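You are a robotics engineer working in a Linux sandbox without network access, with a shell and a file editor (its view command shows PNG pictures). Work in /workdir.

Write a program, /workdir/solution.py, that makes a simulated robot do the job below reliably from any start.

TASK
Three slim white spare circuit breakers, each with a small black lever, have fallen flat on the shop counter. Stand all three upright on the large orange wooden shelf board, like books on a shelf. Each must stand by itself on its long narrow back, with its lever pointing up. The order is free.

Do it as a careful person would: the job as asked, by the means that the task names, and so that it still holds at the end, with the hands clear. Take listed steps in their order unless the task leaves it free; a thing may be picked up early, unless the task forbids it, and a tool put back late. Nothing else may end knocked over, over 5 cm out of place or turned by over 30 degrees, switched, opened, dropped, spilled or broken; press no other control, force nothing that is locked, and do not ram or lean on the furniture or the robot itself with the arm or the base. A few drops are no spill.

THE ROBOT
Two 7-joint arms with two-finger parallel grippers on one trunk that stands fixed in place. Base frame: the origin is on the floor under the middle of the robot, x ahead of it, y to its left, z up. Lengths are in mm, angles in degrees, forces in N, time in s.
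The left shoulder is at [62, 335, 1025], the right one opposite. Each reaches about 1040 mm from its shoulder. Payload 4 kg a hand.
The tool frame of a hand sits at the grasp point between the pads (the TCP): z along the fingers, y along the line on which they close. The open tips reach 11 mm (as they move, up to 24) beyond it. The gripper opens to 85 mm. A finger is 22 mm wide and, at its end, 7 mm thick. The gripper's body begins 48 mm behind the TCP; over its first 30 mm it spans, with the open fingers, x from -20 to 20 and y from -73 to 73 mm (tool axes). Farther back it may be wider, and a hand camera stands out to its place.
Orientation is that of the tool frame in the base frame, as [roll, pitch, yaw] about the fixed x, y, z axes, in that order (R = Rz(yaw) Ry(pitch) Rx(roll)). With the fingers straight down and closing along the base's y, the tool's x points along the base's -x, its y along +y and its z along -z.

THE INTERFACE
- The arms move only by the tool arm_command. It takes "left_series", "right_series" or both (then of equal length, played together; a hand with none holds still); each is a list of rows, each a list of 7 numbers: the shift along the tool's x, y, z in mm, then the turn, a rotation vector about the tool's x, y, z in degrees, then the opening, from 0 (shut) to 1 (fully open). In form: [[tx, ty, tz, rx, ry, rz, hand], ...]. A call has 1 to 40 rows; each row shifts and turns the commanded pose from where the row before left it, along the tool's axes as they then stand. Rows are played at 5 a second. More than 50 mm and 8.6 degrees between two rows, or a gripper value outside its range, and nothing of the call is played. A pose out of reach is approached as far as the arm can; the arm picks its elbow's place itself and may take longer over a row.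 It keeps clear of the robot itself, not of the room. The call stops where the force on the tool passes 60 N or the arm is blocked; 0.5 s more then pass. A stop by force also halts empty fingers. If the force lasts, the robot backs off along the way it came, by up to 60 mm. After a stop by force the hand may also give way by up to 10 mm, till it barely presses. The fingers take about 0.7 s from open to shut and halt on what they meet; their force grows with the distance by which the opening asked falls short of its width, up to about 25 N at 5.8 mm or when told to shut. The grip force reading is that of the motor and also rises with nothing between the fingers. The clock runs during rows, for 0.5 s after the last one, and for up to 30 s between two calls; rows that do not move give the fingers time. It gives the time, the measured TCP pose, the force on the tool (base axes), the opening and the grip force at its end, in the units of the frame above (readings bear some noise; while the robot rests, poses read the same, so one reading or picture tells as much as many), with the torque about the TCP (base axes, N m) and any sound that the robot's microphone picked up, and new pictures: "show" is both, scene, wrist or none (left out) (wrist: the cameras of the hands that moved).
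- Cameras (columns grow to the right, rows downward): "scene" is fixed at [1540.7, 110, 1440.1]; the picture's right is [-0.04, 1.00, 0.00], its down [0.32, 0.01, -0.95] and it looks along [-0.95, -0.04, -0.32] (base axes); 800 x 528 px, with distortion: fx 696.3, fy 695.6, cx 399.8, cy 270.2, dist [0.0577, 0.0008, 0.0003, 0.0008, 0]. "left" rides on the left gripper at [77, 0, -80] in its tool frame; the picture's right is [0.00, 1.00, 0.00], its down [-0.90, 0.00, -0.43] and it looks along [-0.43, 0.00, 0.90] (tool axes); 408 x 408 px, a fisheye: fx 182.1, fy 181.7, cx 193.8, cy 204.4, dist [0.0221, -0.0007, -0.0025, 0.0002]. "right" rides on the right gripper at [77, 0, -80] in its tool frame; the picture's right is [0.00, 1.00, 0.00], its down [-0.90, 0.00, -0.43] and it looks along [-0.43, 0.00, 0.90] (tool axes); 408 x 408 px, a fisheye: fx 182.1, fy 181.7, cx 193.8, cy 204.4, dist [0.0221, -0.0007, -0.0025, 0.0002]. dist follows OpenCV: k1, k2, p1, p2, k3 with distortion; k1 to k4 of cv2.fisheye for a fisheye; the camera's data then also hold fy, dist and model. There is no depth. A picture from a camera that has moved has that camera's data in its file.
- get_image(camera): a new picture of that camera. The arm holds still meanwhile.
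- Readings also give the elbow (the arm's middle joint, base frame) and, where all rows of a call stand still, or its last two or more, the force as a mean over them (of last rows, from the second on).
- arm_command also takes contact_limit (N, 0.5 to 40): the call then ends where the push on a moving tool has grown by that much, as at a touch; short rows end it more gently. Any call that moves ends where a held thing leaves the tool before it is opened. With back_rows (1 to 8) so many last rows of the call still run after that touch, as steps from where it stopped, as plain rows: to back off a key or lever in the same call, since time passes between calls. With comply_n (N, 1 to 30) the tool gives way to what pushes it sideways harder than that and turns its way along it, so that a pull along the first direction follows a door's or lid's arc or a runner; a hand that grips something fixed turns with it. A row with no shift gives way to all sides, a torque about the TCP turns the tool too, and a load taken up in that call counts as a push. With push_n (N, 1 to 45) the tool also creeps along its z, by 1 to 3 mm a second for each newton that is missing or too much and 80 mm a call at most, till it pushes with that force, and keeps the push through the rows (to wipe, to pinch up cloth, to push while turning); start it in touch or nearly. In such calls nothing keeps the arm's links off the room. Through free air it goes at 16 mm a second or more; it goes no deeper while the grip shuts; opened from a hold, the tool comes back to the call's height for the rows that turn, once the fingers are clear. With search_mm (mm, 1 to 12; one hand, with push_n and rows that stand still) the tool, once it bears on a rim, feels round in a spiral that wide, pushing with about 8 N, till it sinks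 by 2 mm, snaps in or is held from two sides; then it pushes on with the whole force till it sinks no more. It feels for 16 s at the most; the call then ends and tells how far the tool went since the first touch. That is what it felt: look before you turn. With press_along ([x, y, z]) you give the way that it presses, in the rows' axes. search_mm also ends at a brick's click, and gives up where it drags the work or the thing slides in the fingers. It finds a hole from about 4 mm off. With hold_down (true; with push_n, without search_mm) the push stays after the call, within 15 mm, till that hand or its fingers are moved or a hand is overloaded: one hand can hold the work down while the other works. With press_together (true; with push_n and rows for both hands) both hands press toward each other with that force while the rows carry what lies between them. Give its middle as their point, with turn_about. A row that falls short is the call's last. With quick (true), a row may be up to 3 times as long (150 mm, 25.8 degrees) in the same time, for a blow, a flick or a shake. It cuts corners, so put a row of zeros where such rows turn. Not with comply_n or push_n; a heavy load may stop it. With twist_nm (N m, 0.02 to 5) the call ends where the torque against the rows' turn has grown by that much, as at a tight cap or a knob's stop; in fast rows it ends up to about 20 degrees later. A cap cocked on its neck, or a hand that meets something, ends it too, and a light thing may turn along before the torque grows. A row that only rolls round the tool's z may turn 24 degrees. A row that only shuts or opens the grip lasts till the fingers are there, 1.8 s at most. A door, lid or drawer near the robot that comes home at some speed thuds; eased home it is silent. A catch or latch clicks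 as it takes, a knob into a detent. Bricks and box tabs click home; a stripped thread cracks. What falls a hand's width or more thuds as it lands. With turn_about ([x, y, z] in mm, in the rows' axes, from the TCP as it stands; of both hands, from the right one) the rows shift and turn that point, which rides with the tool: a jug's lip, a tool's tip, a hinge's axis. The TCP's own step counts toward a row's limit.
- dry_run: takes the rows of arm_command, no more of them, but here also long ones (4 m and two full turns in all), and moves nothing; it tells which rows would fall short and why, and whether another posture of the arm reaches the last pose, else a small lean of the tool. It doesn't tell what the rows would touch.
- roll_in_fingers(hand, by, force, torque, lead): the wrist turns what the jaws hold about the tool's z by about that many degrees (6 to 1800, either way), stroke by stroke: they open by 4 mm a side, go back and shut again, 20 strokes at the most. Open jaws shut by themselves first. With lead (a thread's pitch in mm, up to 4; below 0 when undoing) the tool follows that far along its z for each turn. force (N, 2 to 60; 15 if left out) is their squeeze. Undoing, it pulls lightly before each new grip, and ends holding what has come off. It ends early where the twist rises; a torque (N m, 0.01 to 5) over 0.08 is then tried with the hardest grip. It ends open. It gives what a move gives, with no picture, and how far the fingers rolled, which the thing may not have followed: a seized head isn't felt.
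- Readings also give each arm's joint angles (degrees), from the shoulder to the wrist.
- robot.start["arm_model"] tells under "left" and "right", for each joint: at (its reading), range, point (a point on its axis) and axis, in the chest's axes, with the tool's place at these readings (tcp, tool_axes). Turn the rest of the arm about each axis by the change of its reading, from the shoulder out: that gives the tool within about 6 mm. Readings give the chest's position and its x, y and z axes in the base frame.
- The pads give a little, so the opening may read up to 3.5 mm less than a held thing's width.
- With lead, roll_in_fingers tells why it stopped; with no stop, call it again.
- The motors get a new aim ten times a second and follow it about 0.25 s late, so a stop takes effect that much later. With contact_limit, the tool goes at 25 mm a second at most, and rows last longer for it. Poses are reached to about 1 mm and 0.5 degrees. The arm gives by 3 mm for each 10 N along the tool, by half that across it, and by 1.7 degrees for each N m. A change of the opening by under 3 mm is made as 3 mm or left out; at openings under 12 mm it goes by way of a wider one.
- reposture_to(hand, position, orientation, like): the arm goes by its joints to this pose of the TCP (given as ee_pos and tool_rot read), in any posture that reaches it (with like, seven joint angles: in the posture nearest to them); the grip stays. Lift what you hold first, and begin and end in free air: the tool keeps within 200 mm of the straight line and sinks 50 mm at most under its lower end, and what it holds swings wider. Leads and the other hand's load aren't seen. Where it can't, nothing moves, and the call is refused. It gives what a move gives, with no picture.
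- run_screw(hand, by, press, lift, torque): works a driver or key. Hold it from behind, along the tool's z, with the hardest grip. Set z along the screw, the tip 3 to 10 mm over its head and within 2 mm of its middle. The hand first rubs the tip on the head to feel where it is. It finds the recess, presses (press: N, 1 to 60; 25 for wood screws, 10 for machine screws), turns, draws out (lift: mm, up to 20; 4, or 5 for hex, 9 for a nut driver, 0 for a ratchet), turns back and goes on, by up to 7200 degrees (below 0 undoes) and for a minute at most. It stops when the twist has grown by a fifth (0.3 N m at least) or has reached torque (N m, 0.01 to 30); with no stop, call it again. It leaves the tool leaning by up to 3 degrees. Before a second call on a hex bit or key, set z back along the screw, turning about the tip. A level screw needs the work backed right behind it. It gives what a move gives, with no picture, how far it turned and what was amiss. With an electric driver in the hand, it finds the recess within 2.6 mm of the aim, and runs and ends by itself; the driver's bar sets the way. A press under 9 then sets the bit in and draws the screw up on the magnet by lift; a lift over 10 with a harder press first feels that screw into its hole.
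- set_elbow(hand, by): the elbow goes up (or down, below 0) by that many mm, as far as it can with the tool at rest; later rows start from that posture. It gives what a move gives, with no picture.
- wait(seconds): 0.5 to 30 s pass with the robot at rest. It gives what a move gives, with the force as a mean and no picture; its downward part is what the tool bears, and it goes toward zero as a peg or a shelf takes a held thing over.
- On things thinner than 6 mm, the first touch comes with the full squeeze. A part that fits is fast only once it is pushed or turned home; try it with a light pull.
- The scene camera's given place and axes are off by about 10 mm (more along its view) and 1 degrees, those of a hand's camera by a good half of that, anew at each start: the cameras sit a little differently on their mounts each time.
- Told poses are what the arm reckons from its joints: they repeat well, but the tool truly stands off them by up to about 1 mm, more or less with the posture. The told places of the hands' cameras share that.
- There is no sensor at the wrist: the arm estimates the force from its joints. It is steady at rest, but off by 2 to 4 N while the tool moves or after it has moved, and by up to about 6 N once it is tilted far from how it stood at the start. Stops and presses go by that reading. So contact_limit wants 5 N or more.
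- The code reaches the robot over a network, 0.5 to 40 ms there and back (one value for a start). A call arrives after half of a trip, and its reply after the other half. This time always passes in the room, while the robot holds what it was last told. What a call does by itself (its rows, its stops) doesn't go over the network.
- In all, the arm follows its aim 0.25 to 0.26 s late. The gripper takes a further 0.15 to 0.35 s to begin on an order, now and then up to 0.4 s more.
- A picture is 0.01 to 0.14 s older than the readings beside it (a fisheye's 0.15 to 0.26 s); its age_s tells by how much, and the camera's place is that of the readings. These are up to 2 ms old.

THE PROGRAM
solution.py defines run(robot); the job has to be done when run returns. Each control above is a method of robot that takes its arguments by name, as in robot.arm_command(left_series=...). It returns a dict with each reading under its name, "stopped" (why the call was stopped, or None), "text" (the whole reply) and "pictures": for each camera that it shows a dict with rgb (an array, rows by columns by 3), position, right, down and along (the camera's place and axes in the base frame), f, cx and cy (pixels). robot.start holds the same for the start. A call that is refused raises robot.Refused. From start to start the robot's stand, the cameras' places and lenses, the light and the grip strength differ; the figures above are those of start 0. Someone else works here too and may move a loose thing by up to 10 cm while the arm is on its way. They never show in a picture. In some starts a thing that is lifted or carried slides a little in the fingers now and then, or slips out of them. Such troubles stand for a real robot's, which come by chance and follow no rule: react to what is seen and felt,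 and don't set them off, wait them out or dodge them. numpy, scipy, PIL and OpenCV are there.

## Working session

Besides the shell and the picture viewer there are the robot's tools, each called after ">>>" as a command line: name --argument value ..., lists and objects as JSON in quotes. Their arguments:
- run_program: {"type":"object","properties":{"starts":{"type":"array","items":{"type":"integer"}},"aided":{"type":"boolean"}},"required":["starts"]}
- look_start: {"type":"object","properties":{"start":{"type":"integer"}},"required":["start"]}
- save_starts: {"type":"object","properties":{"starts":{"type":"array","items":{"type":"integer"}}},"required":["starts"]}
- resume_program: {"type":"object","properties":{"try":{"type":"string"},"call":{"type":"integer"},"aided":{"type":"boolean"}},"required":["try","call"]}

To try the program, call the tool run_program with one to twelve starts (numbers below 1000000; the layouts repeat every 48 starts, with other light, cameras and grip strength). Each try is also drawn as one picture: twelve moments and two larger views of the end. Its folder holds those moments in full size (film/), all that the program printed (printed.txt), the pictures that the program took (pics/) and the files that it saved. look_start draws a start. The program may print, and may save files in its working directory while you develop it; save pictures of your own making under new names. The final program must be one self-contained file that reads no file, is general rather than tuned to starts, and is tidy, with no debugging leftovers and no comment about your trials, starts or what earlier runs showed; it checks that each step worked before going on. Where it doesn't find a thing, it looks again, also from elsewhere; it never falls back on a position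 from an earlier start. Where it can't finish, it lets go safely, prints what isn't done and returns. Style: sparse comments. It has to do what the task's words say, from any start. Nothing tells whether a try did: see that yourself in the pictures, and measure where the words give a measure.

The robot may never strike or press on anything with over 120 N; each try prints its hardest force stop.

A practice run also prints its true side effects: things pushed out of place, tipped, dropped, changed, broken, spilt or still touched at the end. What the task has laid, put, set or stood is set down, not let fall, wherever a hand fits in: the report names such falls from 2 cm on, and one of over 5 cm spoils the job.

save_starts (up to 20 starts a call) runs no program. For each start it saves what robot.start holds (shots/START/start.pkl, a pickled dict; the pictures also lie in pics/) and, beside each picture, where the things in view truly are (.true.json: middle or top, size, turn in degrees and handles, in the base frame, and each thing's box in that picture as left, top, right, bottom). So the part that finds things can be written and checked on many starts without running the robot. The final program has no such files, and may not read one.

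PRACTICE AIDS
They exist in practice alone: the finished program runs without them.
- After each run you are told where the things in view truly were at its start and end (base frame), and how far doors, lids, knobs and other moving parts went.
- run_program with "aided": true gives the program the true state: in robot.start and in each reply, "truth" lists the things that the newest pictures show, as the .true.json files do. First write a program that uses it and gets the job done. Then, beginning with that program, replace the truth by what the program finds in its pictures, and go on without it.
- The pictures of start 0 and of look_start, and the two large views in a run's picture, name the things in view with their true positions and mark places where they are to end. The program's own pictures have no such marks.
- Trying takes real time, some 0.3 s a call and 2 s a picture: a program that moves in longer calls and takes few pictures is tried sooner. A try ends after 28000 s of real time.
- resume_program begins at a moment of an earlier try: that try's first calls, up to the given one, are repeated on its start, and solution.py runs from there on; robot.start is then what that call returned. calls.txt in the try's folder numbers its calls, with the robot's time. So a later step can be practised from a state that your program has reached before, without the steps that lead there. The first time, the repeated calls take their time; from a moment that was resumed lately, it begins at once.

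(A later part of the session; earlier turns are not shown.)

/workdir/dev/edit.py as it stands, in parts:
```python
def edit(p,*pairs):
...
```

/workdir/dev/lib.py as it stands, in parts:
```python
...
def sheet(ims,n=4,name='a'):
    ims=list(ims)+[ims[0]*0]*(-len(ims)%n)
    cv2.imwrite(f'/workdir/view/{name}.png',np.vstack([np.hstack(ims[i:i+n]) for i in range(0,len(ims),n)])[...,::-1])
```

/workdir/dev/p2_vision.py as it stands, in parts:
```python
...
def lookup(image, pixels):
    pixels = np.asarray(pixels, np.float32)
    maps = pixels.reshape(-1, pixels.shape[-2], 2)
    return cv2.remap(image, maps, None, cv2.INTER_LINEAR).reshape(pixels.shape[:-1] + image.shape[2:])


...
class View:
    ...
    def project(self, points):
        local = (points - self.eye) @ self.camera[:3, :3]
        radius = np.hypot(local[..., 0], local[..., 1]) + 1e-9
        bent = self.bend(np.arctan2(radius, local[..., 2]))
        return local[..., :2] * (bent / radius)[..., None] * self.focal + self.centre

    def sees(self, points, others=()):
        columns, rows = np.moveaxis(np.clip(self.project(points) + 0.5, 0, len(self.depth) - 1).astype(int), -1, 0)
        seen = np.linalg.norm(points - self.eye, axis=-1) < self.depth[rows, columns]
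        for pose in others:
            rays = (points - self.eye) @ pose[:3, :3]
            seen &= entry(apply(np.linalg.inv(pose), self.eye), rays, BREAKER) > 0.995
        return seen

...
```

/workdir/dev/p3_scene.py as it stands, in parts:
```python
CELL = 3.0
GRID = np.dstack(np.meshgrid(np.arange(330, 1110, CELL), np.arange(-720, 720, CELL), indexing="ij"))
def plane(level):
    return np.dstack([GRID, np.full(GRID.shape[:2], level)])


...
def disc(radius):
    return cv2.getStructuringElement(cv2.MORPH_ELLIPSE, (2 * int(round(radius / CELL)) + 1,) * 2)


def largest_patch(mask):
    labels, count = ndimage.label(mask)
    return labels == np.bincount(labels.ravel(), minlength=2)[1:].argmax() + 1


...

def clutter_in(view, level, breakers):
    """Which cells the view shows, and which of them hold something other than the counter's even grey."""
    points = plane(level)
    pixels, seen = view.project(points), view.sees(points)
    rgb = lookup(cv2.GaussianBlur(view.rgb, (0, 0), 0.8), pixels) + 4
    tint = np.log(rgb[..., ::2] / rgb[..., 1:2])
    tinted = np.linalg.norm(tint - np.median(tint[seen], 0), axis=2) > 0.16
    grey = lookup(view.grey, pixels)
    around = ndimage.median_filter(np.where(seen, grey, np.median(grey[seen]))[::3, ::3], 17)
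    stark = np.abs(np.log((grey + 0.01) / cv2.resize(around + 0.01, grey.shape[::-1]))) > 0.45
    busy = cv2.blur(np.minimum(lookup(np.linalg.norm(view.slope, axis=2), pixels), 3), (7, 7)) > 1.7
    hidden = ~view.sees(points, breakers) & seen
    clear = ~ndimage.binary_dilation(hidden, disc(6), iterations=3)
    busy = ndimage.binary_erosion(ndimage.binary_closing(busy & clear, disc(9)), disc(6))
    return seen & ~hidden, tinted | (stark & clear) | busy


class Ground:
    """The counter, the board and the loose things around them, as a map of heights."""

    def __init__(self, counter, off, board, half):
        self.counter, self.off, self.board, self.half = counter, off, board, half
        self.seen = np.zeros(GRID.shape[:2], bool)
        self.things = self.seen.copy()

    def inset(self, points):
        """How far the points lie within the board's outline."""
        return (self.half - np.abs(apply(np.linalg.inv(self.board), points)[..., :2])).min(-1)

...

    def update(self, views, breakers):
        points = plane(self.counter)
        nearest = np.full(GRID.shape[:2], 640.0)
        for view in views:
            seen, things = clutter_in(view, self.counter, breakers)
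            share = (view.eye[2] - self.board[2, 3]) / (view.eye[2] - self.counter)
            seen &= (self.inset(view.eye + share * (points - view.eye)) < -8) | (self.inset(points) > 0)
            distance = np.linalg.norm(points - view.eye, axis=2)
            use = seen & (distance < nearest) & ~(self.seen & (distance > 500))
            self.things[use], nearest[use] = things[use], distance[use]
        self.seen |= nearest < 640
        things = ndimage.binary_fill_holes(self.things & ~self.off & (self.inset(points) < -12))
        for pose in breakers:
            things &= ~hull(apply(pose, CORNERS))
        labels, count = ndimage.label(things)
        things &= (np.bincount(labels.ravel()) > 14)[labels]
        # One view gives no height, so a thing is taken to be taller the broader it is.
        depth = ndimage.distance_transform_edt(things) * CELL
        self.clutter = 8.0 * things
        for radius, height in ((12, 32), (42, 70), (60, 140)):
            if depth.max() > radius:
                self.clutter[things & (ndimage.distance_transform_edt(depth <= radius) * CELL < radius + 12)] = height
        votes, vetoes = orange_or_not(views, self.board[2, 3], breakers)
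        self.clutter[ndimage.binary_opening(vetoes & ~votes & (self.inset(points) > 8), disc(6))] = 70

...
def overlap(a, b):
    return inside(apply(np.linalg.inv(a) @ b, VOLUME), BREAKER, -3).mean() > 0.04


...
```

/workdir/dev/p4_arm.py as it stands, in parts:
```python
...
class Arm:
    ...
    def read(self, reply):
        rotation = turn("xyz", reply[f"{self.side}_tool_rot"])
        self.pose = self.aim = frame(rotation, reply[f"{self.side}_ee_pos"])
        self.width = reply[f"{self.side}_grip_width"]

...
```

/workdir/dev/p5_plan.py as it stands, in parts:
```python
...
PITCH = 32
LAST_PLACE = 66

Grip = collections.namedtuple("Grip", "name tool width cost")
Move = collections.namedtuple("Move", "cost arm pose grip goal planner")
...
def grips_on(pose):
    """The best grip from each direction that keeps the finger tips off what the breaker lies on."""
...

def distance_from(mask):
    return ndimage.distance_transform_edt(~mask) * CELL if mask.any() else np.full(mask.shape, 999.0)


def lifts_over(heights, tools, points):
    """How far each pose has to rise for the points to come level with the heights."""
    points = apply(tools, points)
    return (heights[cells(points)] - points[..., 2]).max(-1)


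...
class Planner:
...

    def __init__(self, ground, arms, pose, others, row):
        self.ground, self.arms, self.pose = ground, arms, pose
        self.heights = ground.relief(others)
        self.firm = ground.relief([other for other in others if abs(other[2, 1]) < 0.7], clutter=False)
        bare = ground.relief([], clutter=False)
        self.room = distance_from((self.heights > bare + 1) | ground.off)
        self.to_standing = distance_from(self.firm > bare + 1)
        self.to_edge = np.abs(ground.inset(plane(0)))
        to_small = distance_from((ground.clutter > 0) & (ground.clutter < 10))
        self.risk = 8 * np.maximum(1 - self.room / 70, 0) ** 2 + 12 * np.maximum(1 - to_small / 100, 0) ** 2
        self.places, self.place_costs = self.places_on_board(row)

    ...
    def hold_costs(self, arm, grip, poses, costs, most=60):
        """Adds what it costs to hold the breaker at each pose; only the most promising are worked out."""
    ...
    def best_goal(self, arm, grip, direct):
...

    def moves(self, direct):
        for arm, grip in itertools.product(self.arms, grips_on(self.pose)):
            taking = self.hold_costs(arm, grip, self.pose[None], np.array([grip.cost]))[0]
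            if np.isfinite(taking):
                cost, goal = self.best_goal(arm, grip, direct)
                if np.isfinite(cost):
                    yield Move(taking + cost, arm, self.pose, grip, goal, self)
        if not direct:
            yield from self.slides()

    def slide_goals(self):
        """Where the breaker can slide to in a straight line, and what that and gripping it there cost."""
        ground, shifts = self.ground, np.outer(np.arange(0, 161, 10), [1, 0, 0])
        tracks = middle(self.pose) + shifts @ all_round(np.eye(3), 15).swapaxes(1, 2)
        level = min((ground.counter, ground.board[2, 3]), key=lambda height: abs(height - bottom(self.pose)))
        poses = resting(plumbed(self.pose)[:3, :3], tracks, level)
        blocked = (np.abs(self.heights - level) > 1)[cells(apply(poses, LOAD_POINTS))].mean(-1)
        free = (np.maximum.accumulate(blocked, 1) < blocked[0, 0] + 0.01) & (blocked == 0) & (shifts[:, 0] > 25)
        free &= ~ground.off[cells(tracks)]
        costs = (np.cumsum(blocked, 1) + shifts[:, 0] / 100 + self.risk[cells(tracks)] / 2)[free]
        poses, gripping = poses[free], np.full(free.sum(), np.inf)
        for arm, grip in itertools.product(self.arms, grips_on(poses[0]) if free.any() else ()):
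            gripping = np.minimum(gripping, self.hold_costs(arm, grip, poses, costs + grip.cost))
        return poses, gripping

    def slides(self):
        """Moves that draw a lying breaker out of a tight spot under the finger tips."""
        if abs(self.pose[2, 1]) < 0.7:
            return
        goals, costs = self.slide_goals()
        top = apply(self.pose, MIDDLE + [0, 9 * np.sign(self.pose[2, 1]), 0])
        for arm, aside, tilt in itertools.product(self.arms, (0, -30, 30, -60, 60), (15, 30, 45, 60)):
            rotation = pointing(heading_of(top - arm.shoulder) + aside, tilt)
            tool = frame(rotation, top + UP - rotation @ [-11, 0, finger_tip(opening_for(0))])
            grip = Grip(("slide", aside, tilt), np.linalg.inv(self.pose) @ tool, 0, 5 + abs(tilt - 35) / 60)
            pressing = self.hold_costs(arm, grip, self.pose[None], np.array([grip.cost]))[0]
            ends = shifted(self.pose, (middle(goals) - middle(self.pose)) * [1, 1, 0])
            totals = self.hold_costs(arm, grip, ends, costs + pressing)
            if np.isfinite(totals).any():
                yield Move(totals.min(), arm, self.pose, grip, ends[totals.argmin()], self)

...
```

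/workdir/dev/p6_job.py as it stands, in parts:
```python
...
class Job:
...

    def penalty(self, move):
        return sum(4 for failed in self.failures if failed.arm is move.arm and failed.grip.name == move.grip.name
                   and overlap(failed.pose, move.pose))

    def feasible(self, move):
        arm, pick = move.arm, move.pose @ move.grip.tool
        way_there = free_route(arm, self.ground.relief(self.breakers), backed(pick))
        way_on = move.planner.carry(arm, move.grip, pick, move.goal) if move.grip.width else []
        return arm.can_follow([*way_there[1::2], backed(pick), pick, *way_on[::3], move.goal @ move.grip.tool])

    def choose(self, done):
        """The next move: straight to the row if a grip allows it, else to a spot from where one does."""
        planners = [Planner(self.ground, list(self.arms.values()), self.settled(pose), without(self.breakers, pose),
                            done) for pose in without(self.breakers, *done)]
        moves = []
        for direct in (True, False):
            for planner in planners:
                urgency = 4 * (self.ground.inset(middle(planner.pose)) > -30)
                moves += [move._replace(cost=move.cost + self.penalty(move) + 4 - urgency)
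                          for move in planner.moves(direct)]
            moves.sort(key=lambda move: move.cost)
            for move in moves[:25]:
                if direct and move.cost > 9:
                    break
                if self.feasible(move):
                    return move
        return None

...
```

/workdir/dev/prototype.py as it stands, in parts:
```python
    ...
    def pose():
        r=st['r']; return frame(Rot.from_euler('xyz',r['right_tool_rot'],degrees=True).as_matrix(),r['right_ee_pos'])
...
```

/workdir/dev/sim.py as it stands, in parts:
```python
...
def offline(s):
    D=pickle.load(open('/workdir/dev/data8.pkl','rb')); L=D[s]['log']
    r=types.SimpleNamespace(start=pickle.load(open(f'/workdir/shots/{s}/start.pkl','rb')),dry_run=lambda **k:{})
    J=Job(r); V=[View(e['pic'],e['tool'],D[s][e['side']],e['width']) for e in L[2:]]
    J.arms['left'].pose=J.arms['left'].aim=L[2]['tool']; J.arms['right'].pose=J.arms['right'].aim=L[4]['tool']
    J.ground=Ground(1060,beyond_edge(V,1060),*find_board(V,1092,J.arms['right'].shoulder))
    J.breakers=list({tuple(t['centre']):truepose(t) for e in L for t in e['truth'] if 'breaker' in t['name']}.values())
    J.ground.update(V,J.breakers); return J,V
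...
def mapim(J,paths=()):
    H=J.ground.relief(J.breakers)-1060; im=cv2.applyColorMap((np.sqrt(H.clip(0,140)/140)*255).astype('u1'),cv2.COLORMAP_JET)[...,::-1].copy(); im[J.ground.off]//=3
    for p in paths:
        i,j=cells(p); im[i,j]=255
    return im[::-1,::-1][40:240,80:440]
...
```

```bash
cd /workdir && cat dev/sim.py dev/t17.py dev/t10.py dev/debug.py dev/drops.py dev/build.sh dev/edit.py dev/show.sh dev/summary.py dev/moved.py
```

```text
exec(open('/workdir/dev/lib.py').read()); exec(open('/workdir/solution.py').read())
import types
def offline(s):
    D=pickle.load(open('/workdir/dev/data8.pkl','rb')); L=D[s]['log']
    r=types.SimpleNamespace(start=pickle.load(open(f'/workdir/shots/{s}/start.pkl','rb')),dry_run=lambda **k:{})
    J=Job(r); V=[View(e['pic'],e['tool'],D[s][e['side']],e['width']) for e in L[2:]]
    J.arms['left'].pose=J.arms['left'].aim=L[2]['tool']; J.arms['right'].pose=J.arms['right'].aim=L[4]['tool']
    J.ground=Ground(1060,beyond_edge(V,1060),*find_board(V,1092,J.arms['right'].shoulder))
    J.breakers=list({tuple(t['centre']):truepose(t) for e in L for t in e['truth'] if 'breaker' in t['name']}.values())
    J.ground.update(V,J.breakers); return J,V
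def angle(a,b): return np.degrees(np.arccos(np.clip(unit(a)@unit(b),-1,1)))
def desc(P):
    k=np.abs(P[2,:3]).argmax(); return f"{['end','flat','up'][k]}{'+' if P[2,k]>0 else '-'} {middle(P).round().astype(int)} {heading_of(P[:3,2 if k!=2 else 1]):.0f}"
def mdesc(m):
    a=m.pose@m.grip.tool; b=m.goal@m.grip.tool
    return f"{m.cost:.1f} {m.arm.side} w{m.grip.width} q{m.grip.cost:.1f} tilt {angle(a[:3,2],-UP):.0f}>{angle(b[:3,2],-UP):.0f} cam {a[2,0]:.1f}>{b[2,0]:.1f} | {desc(m.pose)} > {desc(m.goal)}"
def mapim(J,paths=()):
    H=J.ground.relief(J.breakers)-1060; im=cv2.applyColorMap((np.sqrt(H.clip(0,140)/140)*255).astype('u1'),cv2.COLORMAP_JET)[...,::-1].copy(); im[J.ground.off]//=3
    for p in paths:
        i,j=cells(p); im[i,j]=255
    return im[::-1,::-1][40:240,80:440]
def load(run):
    L=pickle.load(open(glob.glob(f'/workdir/runs/{run}*')[0]+'/log.pkl','rb')); M={e['side']:e['mount'] for e in L}
    class Lazy(dict):
        def __missing__(s,i): e=L[i]; s[i]=View(e['pic'],e['tool'],M[e['side']],e['width']); return s[i]
    return L,Lazy()
def truths(L,idx): return list({tuple(t['centre']):t for i in idx for t in L[i]['truth'] if 'breaker' in t['name']}.values())
exec(open('dev/sim.py').read())
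J,V=offline(0); G=J.ground
def up(depth,aside=0): return G.board@frame(turn('z',90),[depth-G.half[0],aside,0])
def flat(x,y,h,z=1060,sign=1):
    H=turn('z',h)[:,0]; return resting(np.c_[np.cross(sign*UP,H),sign*UP,H],np.array([x,y,0.]),z)
row=[up(130),up(98)]; ims=[]
edge=resting(turn('z',80)@turn('y',-30)@turn('z',-80)@flat(0,0,80)[:3,:3],np.array([750,50,0.]),1060)
for B in [flat(823,53,11),flat(840,80,50),flat(830,70,140),flat(860,100,-40),flat(624,20,78),flat(634,90,100),flat(725,27,-164),edge,flat(760,10,20),flat(690,190,-130,1092),flat(770,180,50,1092),flat(700,-130,80),flat(520,-200,30),flat(640,-420,-90),up(9)]:
    J.breakers=row+[B]; print('case',desc(B))
    for k in range(4):
        done=row_of(G,J.breakers)
        if len(done)==3: break
        t0=time.time(); m=J.choose(done); t1=time.time()
        if m is None: print('   no move'); break
        P=m.planner.carry(m.arm,m.grip,m.pose@m.grip.tool,m.goal)@np.linalg.inv(m.grip.tool) if m.grip.width else np.array([shifted(m.pose,t*(m.goal-m.pose)[:3,3]) for t in np.linspace(0,1,9)])
        print('  ',mdesc(m),'%.0fs'%(t1-t0))
        if k==0: im=mapim(J,[middle(P)]).copy(); paths=[]; b0=list(J.breakers)
        paths.append(middle(P))
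        J.breakers=[b for b in J.breakers if not overlap(b,m.pose)]+[m.goal]
    J.breakers=b0; ims.append(mapim(J,paths))
sheet(ims,5)
exec(open('dev/sim.py').read())
ims=[]
for s in range(4):
    J,V=offline(s); print('start',s)
    for k in range(7):
        done=row_of(J.ground,J.breakers)
        if len(done)==3: break
        t0=time.time(); m=J.choose(done); t1=time.time()
        if m is None: print('no move'); break
        path=m.planner.carry(m.arm,m.grip,m.pose@m.grip.tool,m.goal); P=path@np.linalg.inv(m.grip.tool)
        print('  ',mdesc(m),'n',len(path),'maxh %.0f'%max(bottom(p)-1060 for p in P),'strain %.1f'%m.arm.strain(path).max(),'%.1fs'%(t1-t0))
        if k<5: ims.append(mapim(J,[middle(P)]))
        J.breakers=[b for b in J.breakers if not overlap(b,m.pose)]+[m.goal]
    ims+= [ims[0]*0]*(-len(ims)%5)
sheet(ims,5)


import pickle, time
LOG = []
def _desc(P):
    k = np.abs(P[2, :3]).argmax()
    return f"{['end','flat','up'][k]}{'+' if P[2,k]>0 else '-'} {middle(P).round(1).tolist()} h{heading_of(P[:3,2 if k!=2 else 1]):.0f} lean{lean(P):.0f} b{bottom(P):.1f}"
def _tilt(P): return np.degrees(np.arccos(np.clip(-P[2, 2], -1, 1)))
def _log(*a):
    with open('log.txt', 'a') as f: print(*a, file=f)
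_last = {}
def _wrap(cls, name, after):
    orig = getattr(cls, name)
    def w(self, *a, **k):
        t = time.process_time()
        try:
            r = orig(self, *a, **k)
        except Mishap as e:
            if name in ('take', 'deliver'): _log('  MISHAP', name, str(e)[:120])
            raise
        after(self, r, time.process_time() - t, *a, **k)
        return r
    setattr(cls, name, w)
def _truth():
    return [t for t in _last.get('truth', []) if 'breaker' in t['name']]
def _tr(t): return f"{t['centre']} y{t['yaw']} t{t['tilt']} {t['foot_top_z']}"
def _near(P):
    T = _truth()
    if not T: return ''
    c = apply(P, np.array([0, 0, 36.])); t = min(T, key=lambda t: np.linalg.norm(t['centre'] - c))
    return f"err {(c - t['centre']).round(1).tolist()} true t{t['tilt']} y{t['yaw']}"
def _read(self, r, dt, reply): self.joints = np.array(reply[f'{self.side}_joint angles']); self.elbow = reply[f'{self.side}_elbow']; _last['clock'] = reply['clock']; _last['F'] = reply[f'{self.side}_force']
_wrap(Arm, 'read', _read)
def _mv(self, r, dt, goals, *a, **k):
    G = np.reshape(goals, (-1, 4, 4))[-1]
    _log(f"    {_last['clock']:.0f} {self.side[0]} {self.pose[:3,3].round().astype(int).tolist()} t{_tilt(self.pose):.0f} e{np.linalg.norm(G[:3,3]-self.pose[:3,3]):.1f}/{turn_between(G,self.pose):.1f} w{self.width} q{self.joints.round().astype(int).tolist()} F{_last['F']}",
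         (r or '').replace('the force on the tool changed by as much as was asked; the commanded pose now lies on the row', 'touch')[:90])
_wrap(Arm, 'move', _mv)
_wrap(Arm, 'raise_elbow', lambda self, r, dt: _mv(self, 'elbow ' + str(self.elbow), dt, self.pose))
_b3 = best_three
def best_three(views, pool):
    found, scores = _b3(views, pool)
    _log('  scores', np.round(scores, 2).tolist(), 'of', len(pool))
    return found, scores
def _look(self):
    r = self.robot.get_image(camera=self.side); pic = r['pictures'][self.side]
    if 'truth' in r:
        _last['truth'] = r['truth']; _last.setdefault('seen', []).extend(t for t in r['truth'] if 'breaker' in t['name'])
    LOG.append(dict(side=self.side, pic=pic, tool=self.pose, mount=self.mount, width=self.width, truth=r.get('truth'), clock=_last['clock']))
    return View(pic, self.pose, self.mount, self.width)
Arm.look = _look
def _sv(self, r, dt):
    g = self.ground
    _last['truth'] = list({tuple(t['centre']): t for t in _last.pop('seen', [])}.values())
    if g: 
        _log(f"SURVEY #{len(LOG)} {dt:.0f}s counter {g.counter:.1f} board {g.board[:3,3].round(1).tolist()} {heading_of(g.board[:3,0]):.1f} {g.half.round()}")
        LOG[-1].update(ground=(g.counter, g.board, g.half), breakers=list(self.breakers))
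    for P in self.breakers: _log('  B', _desc(P), _near(P))
_wrap(Job, 'survey', _sv); _wrap(Job, 'get_bearings', _sv)
def _lr(self, r, dt, th):
    if th: _log('  THOROUGH')
_wrap(Job, 'look_round', _lr)
def _ch(self, m, dt, done):
    if m is None: return _log('NO MOVE')
    a, b = m.pose @ m.grip.tool, m.goal @ m.grip.tool
    _log(f"MOVE {dt:.0f}s done{len(done)} c{m.cost:.1f} {m.arm.side} w{m.grip.width} q{m.grip.cost:.1f} tilt {_tilt(a):.0f}>{_tilt(b):.0f} cam {a[2,0]:.1f}>{b[2,0]:.1f} | {_desc(m.pose)} > {_desc(m.goal)}")
_wrap(Job, 'choose', _ch)
def _aim(self, P, dt, m, others):
    _last.pop('seen', None)
    _log(f'  AIM #{len(LOG)}', 'none ' + str([_tr(t) for t in _truth()]) if P is None else _desc(P) + ' ' + _near(P))
_wrap(Job, 'aim', _aim)
def _seat(self, r, dt):
    _last.pop('seen', None)
    _log(f'  SEAT #{len(LOG)}', _desc(self.breaker()), _near(self.breaker()))
_wrap(Transfer, 'check_seat', _seat)
for _n in ('take', 'deliver'): _wrap(Transfer, _n, lambda *a, **k: None)
_run = run
def run(robot):
    try:
        _run(robot)
    finally:
        pickle.dump(LOG, open('log.pkl', 'wb'))


# Practice harness: lets go at random points of the carry, to exercise the recovery.
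_rng = np.random.default_rng()
_drops = [0]
def _carry(self):
    path = self.planner.carry(self.arm, self.grip, self.arm.pose, self.goal)
    self.go(path[0], mm=8)
    if self.goal[2, 2] > 0.9 and _drops[0] < 5 and _rng.random() < 0.55:
        _drops[0] += 1
        k = max(2, int(len(path) * _rng.uniform(0.15, 1.0)))
        path = list(path[:k])
        rows = self.arm.rows(path)
        rows[-1][6] = min(1, (self.grip.width + 14) / OPEN)
        rows += [[0, 0, 0, 0, 0, 0, rows[-1][6]]] * 2
        for i in range(0, len(rows), 40):
            r = self.arm.robot.arm_command(**{f"{self.arm.side}_series": rows[i:i + 40]}); self.arm.read(r)
            if r['stopped']: break
        self.arm.opening = rows[-1][6] * OPEN
        self.arm.move(backed(self.arm.pose, 25))
        raise Mishap(f"FORCED DROP at {middle(self.breaker()).round()}")
    self.go(path, mm=20, degrees=5)
Transfer.carry = _carry
#!/bin/bash
cd /workdir; cat dev/p1_geometry.py dev/p2_vision.py dev/p3_scene.py dev/p4_arm.py dev/p5_plan.py dev/p6_job.py "$@" > solution.py
def edit(p,*pairs):
    p='/workdir/dev/'+p; s=open(p).read()
    for a,b in pairs:
        if isinstance(a,tuple):
            i=s.index(a[0]); j=s.index(a[1],i) if a[1] else len(s); s=s[:i]+b+s[j:]
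        else:
            assert a in s,(p,a); s=s.replace(a,b)
    open(p,'w').write(s)
#!/bin/bash
for r in "$@"; do echo "== $r"; grep -E '^(SURVEY|MOVE|NO MOVE|  MISHAP|  AIM|  SEAT|  THOROUGH|  scores|  B )' /workdir/runs/$r/log.txt | sed -E 's/ board \[.*//; s/ lean0//g; s/\.0,/,/g' | awk '/^  B /{ split($0,a,"err "); gsub(/[][,]/,"",a[2]); split(a[2],e," "); if (e[1]^2+e[2]^2+e[3]^2>16 || $0~/lean/) print; next} {print}' | cut -c1-190; done
import sys,glob,re,pickle,numpy as np
for d in sorted(glob.glob(f'/workdir/runs/{sys.argv[1]}_start*'),key=lambda d:int(d.split('start')[1])):
    try: t=open(d+'/log.txt').read()
    except: print(d,'no log'); continue
    errs=[np.linalg.norm(eval(m)) for m in re.findall(r'^  B .*err (\[.*?\])',t,re.M)]
    sc=[eval(m) for m in re.findall(r'scores (\[.*?\]) of \d+\nSURVEY',t)]
    print(d.split('/')[-1],'moves',t.count('\nMOVE'),'nomove',t.count('NO MOVE'),'left',len(re.findall(r'MOVE.* left ',t)),'takefail',t.count('MISHAP take'),'slips',t.count('MISHAP deliver')-t.count('FORCED'),'forced',t.count('FORCED'),'aimfail',len(re.findall(r'AIM #\d+ none',t)),'thorough',t.count('THOROUGH'),'lean',len(re.findall(r'^  B .*lean[1-9]',t,re.M)),'bad',sum(e>6 for e in errs),'minscore',min((min(s) for s in sc if s),default=0),'|',open(d+'/printed.txt').read().strip()[-70:])
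import sys,pickle,glob,numpy as np
for d in sorted(glob.glob(f'/workdir/runs/{sys.argv[1]}*')):
    L=pickle.load(open(d+'/log.pkl','rb')); known=[]
    for i,e in enumerate(L):
        for t in e['truth'] or []:
            if 'breaker' in t['name']: continue
            same=[k for k in known if k['name']==t['name'] and np.linalg.norm(np.subtract(k['centre'],t['centre']))<(55 if 'bit' in t['name'] or 'pencil' in t['name'] or 'clamp' in t['name'] else 150)]
            if not same: known.append(t); continue
            k=min(same,key=lambda k:np.linalg.norm(np.subtract(k['centre'],t['centre'])))
            if np.linalg.norm(np.subtract(k['centre'],t['centre']))>2.5 or abs(k.get('yaw',0)-t.get('yaw',0))>3:
                print(d.split('/')[-1],f'#{i+1}',t['name'],k['centre'],k.get('yaw'),'>',t['centre'],t.get('yaw')); known.remove(k); known.append(t)
```

```bash
cd /workdir && cat > /tmp/e.py <<'EOF'
exec(open('/workdir/dev/edit.py').read())
edit('p5_plan.py',
(('    def moves(self, direct):','    def slide_goals'),'''    def penalty(self, arm, grip):
        return sum(4 for failed in self.failures if failed.arm is arm and failed.grip.name == grip.name)

    def moves(self, direct):
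        easiest = np.inf
        for arm, grip in itertools.product(self.arms, grips_on(self.pose)):
            taking = self.hold_costs(arm, grip, self.pose[None], np.array([grip.cost + self.penalty(arm, grip)]))[0]
            cost, goal = self.best_goal(arm, grip, direct) if np.isfinite(taking) else (np.inf, None)
            if np.isfinite(cost):
                easiest = min(easiest, taking)
                yield Move(taking + cost, arm, self.pose, grip, goal, self)
        if not direct and easiest > SLIDE_COST:
            yield from (move for move in self.slides() if move.cost < easiest)

'''),
('''            grip = Grip(("slide", aside, tilt), np.linalg.inv(self.pose) @ tool, 0, 5 + abs(tilt - 35) / 60)
            pressing = self.hold_costs(arm, grip, self.pose[None], np.array([grip.cost]))[0]
''','''            grip = Grip(("slide", aside, tilt), np.linalg.inv(self.pose) @ tool, 0, SLIDE_COST + abs(tilt - 35) / 60)
            pressing = self.hold_costs(arm, grip, self.pose[None], np.array([grip.cost + self.penalty(arm, grip)]))[0]
'''),
('LAST_PLACE = 66\n','LAST_PLACE = 66\nSLIDE_COST = 2\n'),
('''    def __init__(self, ground, arms, pose, others, row):
        self.ground, self.arms, self.pose = ground, arms, pose
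''','''    def __init__(self, ground, arms, pose, others, row, failures):
        self.ground, self.arms, self.pose = ground, arms, pose
        self.failures = [failed for failed in failures if overlap(failed.pose, pose)]
'''))
edit('p6_job.py',
(('    def penalty(self, move):','    def feasible'),''),
('''                            done) for pose''','''                            done, self.failures) for pose'''),
('''                moves += [move._replace(cost=move.cost + self.penalty(move) + 4 - urgency)
                          for move in planner.moves(direct)]
''','''                moves += [move._replace(cost=move.cost + 4 - urgency) for move in planner.moves(direct)]
'''))
EOF
python /tmp/e.py && dev/build.sh && time python dev/t17.py
```

```text
case flat+ [ 823   53 1069] 11
   14.9 left w44 q1.7 tilt 45>45 cam 0.7>0.7 | flat+ [ 823   53 1069] 11 > flat+ [ 594 -168 1069] -90 3s
   5.3 right w44 q1.3 tilt 30>60 cam -0.5>0.9 | flat+ [ 594 -168 1069] -90 > up+ [ 714  207 1122] -130 0s
case flat+ [ 840   80 1069] 50
   7.6 left w0 q2.2 tilt 45>45 cam 0.7>0.7 | flat+ [ 840   80 1069] 50 > flat+ [ 830   41 1069] 50 0s
   15.1 left w65 q0.8 tilt 45>45 cam 0.7>0.7 | flat+ [ 830   41 1069] 50 > flat+ [ 642  432 1069] 120 1s
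   5.4 left w44 q1.3 tilt 30>60 cam -0.5>0.9 | flat+ [ 642  432 1069] 120 > up+ [ 714  207 1122] -130 0s
case flat+ [ 830   70 1069] 140
   10.8 left w80 q6.7 tilt 45>45 cam 0.7>-0.7 | flat+ [ 830   70 1069] 140 > up+ [ 714  207 1122] -130 2s
case flat+ [ 860  100 1069] -40
   15.7 left w44 q1.7 tilt 45>45 cam 0.7>0.7 | flat+ [ 860  100 1069] -40 > flat+ [ 594 -168 1069] -90 2s
   5.3 right w44 q1.3 tilt 30>60 cam -0.5>0.9 | flat+ [ 594 -168 1069] -90 > up+ [ 714  207 1122] -130 0s
case flat+ [ 624   20 1069] 78
   6.1 left w44 q1.3 tilt 45>45 cam 0.7>-0.7 | flat+ [ 624   20 1069] 78 > up+ [ 714  207 1122] -130 0s
case flat+ [ 634   90 1069] 100
   13.0 left w45 q2.2 tilt 15>15 cam 0.3>0.3 | flat+ [ 634   90 1069] 100 > flat+ [ 570   48 1069] 90 2s
   5.4 left w44 q1.3 tilt 30>60 cam 0.5>-0.9 | flat+ [ 570   48 1069] 90 > up+ [ 714  207 1122] -130 0s
case flat+ [ 725   27 1069] -164
   9.3 left w0 q2.2 tilt 45>45 cam 0.7>0.7 | flat+ [ 725   27 1069] -164 > flat+ [ 815   27 1069] -164 2s
   6.0 left w44 q1.3 tilt 45>45 cam 0.7>-0.7 | flat+ [ 815   27 1069] -164 > up+ [ 714  207 1122] -130 0s
case flat+ [ 750   50 1083] 80
   17.4 right w44 q1.7 tilt 75>45 cam 1.0>0.7 | flat+ [ 750   50 1083] 80 > flat+ [ 618 -192 1069] 90 2s
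   5.7 left w44 q1.3 tilt 45>45 cam 0.7>-0.7 | flat+ [ 618 -192 1069] 90 > up+ [ 714  207 1122] -130 0s
case flat+ [ 760   10 1069] 20
   13.9 right w44 q1.7 tilt 45>45 cam 0.7>0.7 | flat+ [ 760   10 1069] 20 > flat+ [ 618 -192 1069] 90 1s
   5.7 left w44 q1.3 tilt 45>45 cam 0.7>-0.7 | flat+ [ 618 -192 1069] 90 > up+ [ 714  207 1122] -130 0s
case flat+ [ 690  190 1101] -130
   1.7 left w44 q1.3 tilt 45>45 cam -0.7>0.7 | flat+ [ 690  190 1101] -130 > up+ [ 714  207 1122] -130 0s
case flat+ [ 770  180 1101] 50
   13.4 left w45 q2.5 tilt 30>30 cam 0.5>0.5 | flat+ [ 770  180 1101] 50 > flat+ [ 642  432 1069] 120 1s
   5.4 left w44 q1.3 tilt 30>60 cam -0.5>0.9 | flat+ [ 642  432 1069] 120 > up+ [ 714  207 1122] -130 0s
case flat+ [ 700 -130 1069] 80
   11.7 right w45 q2.5 tilt 30>30 cam 0.5>0.5 | flat+ [ 700 -130 1069] 80 > flat+ [ 690 -216 1069] 135 2s
   5.4 right w44 q1.3 tilt 30>60 cam -0.5>0.9 | flat+ [ 690 -216 1069] 135 > up+ [ 714  207 1122] -130 0s
case flat+ [ 520 -200 1069] 30
   9.5 right w65 q0.7 tilt 15>15 cam 0.3>0.3 | flat+ [ 520 -200 1069] 30 > flat+ [ 618 -192 1069] 135 2s
   5.3 right w44 q1.3 tilt 30>60 cam -0.5>0.9 | flat+ [ 618 -192 1069] 135 > up+ [ 714  207 1122] -130 0s
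case flat+ [ 640 -420 1069] -90
   43.9 right w0 q2.3 tilt 15>15 cam 0.3>0.3 | flat+ [ 640 -420 1069] -90 > flat+ [ 640 -340 1069] -90 2s
   8.7 right w65 q0.7 tilt 15>15 cam 0.3>0.3 | flat+ [ 640 -340 1069] -90 > flat+ [ 642 -216 1069] -105 2s
   5.3 right w44 q1.3 tilt 30>60 cam -0.5>0.9 | flat+ [ 642 -216 1069] -105 > up+ [ 714  207 1122] -130 0s
case up+ [ 677  164 1122] -130
   1.0 right w44 q1.0 tilt 60>60 cam 0.9>0.9 | up+ [ 677  164 1122] -130 > up+ [ 714  207 1122] -130 0s
real	0m32.056s
user	0m31.103s
sys	0m1.084s
```

View /workdir/view/a.png

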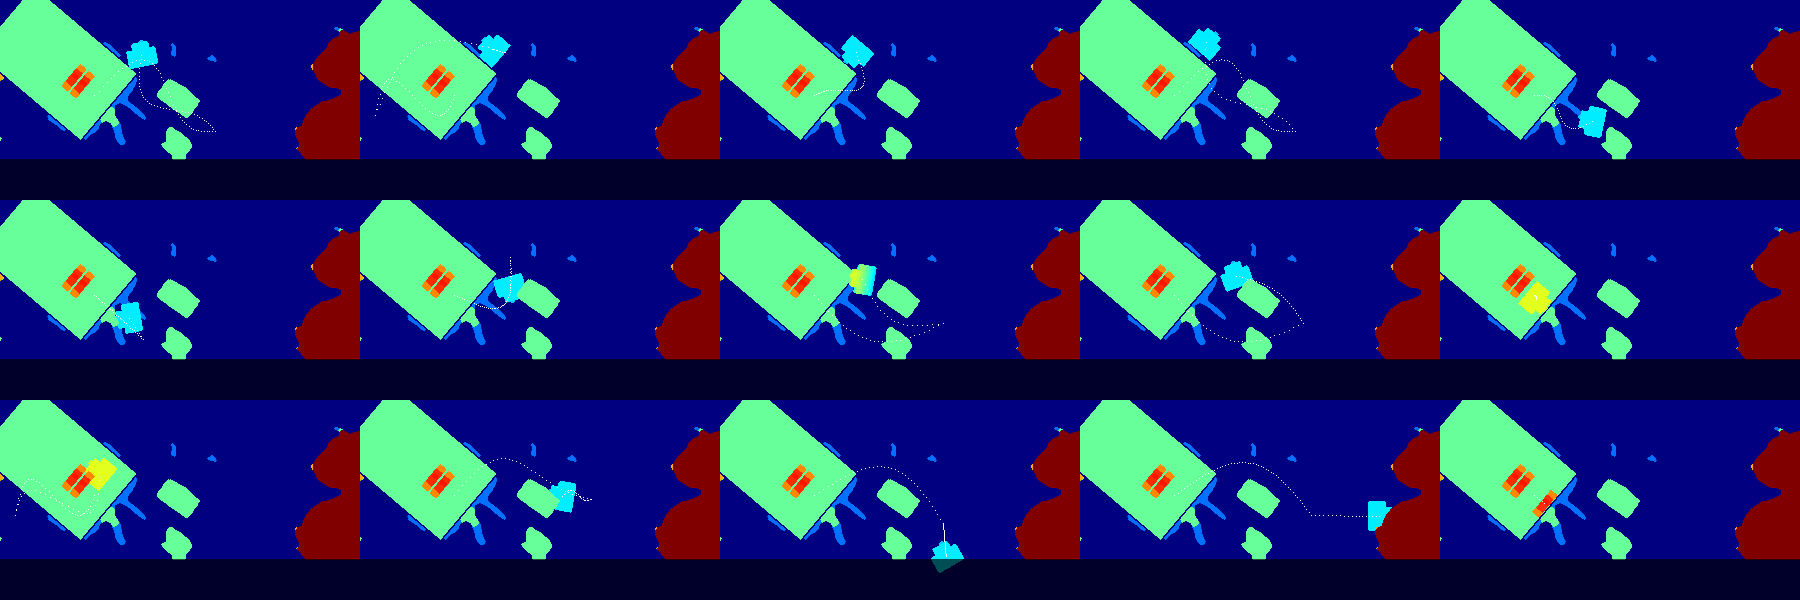

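View /workdir/start0/pics/000_scene.png

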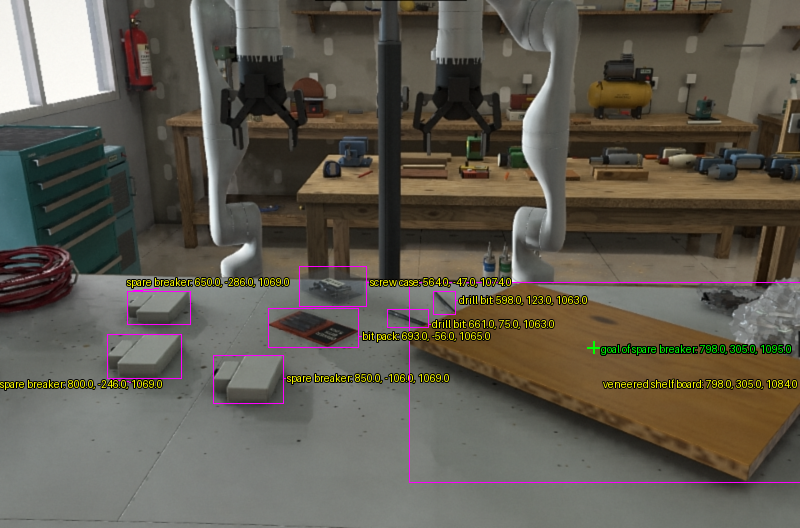

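```bash
cd /workdir && cat > dev/t18.py <<'EOF'
exec(open('dev/sim.py').read())
ims=[]
for s in (0,2,5):
    J,V=offline(s); level=1060; breakers=J.breakers
    for view in V:
        points = plane(level)
        pixels, seen = view.project(points), view.sees(points)
        rgb = lookup(cv2.GaussianBlur(view.rgb, (0, 0), 0.8), pixels) + 4
        tint = np.log(rgb[..., ::2] / rgb[..., 1:2])
        tinted = np.linalg.norm(tint - np.median(tint[seen], 0), axis=2) > 0.16
        grey = lookup(view.grey, pixels)
        around = ndimage.median_filter(np.where(seen, grey, np.median(grey[seen]))[::3, ::3], 17)
        stark = np.abs(np.log((grey + 0.01) / cv2.resize(around + 0.01, grey.shape[::-1]))) > 0.45
        busy = cv2.blur(np.minimum(lookup(np.linalg.norm(view.slope, axis=2), pixels), 3), (7, 7)) > 1.7
        if view is V[1]:
            ims.append((rgb*seen[...,None]*1.3).clip(0,255).astype('u1')[::-1,::-1][40:240,80:440])
            ims.append((np.dstack([tinted,stark,busy])*seen[...,None]*255).astype('u1')[::-1,::-1][40:240,80:440])
    ims.append(mapim(J))
sheet([cv2.resize(i,None,fx=1.5,fy=1.5,interpolation=cv2.INTER_NEAREST) for i in ims],3)
EOF
python dev/t18.py
```

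```text
(no output)
```

View /workdir/view/a.png

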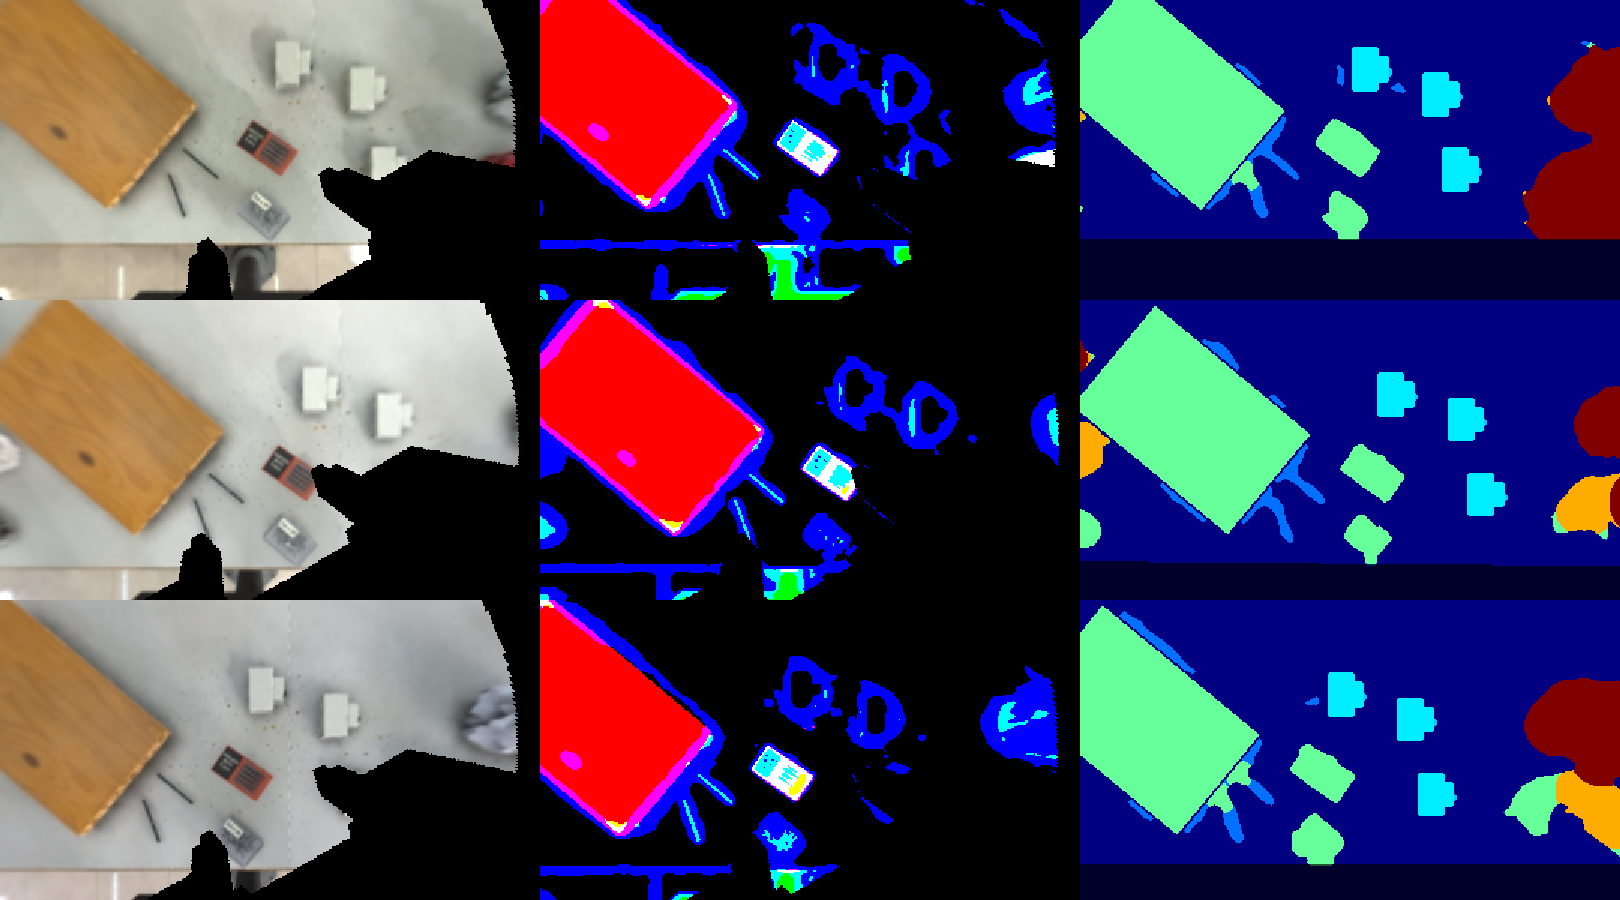

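```bash
cd /workdir && cat > /tmp/e.py <<'EOF'
exec(open('/workdir/dev/edit.py').read())
edit('p5_plan.py',(('def distance_from','def lifts_over'),''))
edit('p3_scene.py',
('def largest_patch','''def distance_from(mask):
    return ndimage.distance_transform_edt(~mask) * CELL if mask.any() else np.full(mask.shape, 999.0)


def largest_patch'''),
(('def clutter_in','class Ground'),'''def markings(view, level):
    """The cells where the view differs from the counter's even grey: in tint, in brightness and in texture."""
    points = plane(level)
    pixels, seen = view.project(points), view.sees(points)
    rgb = lookup(cv2.GaussianBlur(view.rgb, (0, 0), 0.8), pixels) + 4
    tint = np.log(rgb[..., ::2] / rgb[..., 1:2])
    grey = lookup(view.grey, pixels)
    around = ndimage.median_filter(np.where(seen, grey, np.median(grey[seen]))[::3, ::3], 17)
    return (np.linalg.norm(tint - np.median(tint[seen], 0), axis=2) > 0.16,
            np.abs(np.log((grey + 0.01) / cv2.resize(around + 0.01, grey.shape[::-1]))) > 0.45,
            cv2.blur(np.minimum(lookup(np.linalg.norm(view.slope, axis=2), pixels), 3), (7, 7)) > 1.7)


'''),
(('    def update(self, views, breakers):','            distance = np.linalg.norm(points - view.eye, axis=2)'),'''    def things_in(self, view, breakers):
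        """Which cells the view shows, and which hold loose things; shadows of breakers and board don't count."""
        points = plane(self.counter)
        tinted, stark, busy = markings(view, self.counter)
        seen = view.sees(points, breakers)
        clear = distance_from(view.sees(points) & ~seen) > 36
        busy = ndimage.binary_closing(busy & clear & (self.inset(points) < -36), disc(9))
        share = (view.eye[2] - self.board[2, 3]) / (view.eye[2] - self.counter)
        seen &= (self.inset(view.eye + share * (points - view.eye)) < -8) | (self.inset(points) > 0)
        return seen, tinted | np.where(clear, stark | ndimage.binary_erosion(busy, disc(6)), self.things)

    def update(self, views, breakers):
        points = plane(self.counter)
        nearest = np.full(GRID.shape[:2], 640.0)
        for view, (seen, things) in [(view, self.things_in(view, breakers)) for view in views]:
'''),
('''        depth = ndimage.distance_transform_edt(things) * CELL
''','''        depth = distance_from(~things)
'''),
('''            if depth.max() > radius:
                self.clutter[things & (ndimage.distance_transform_edt(depth <= radius) * CELL < radius + 12)] = height
''','''            self.clutter[things & (distance_from(depth > radius) < radius + 12)] = height
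'''))
EOF
python /tmp/e.py && dev/build.sh && cat > dev/t18.py <<'EOF'
exec(open('dev/sim.py').read())
ims=[]
for s in range(8):
    J,V=offline(s); ims.append(mapim(J))
sheet(ims,4)
EOF
python dev/t18.py
```

```text
(no output)
```

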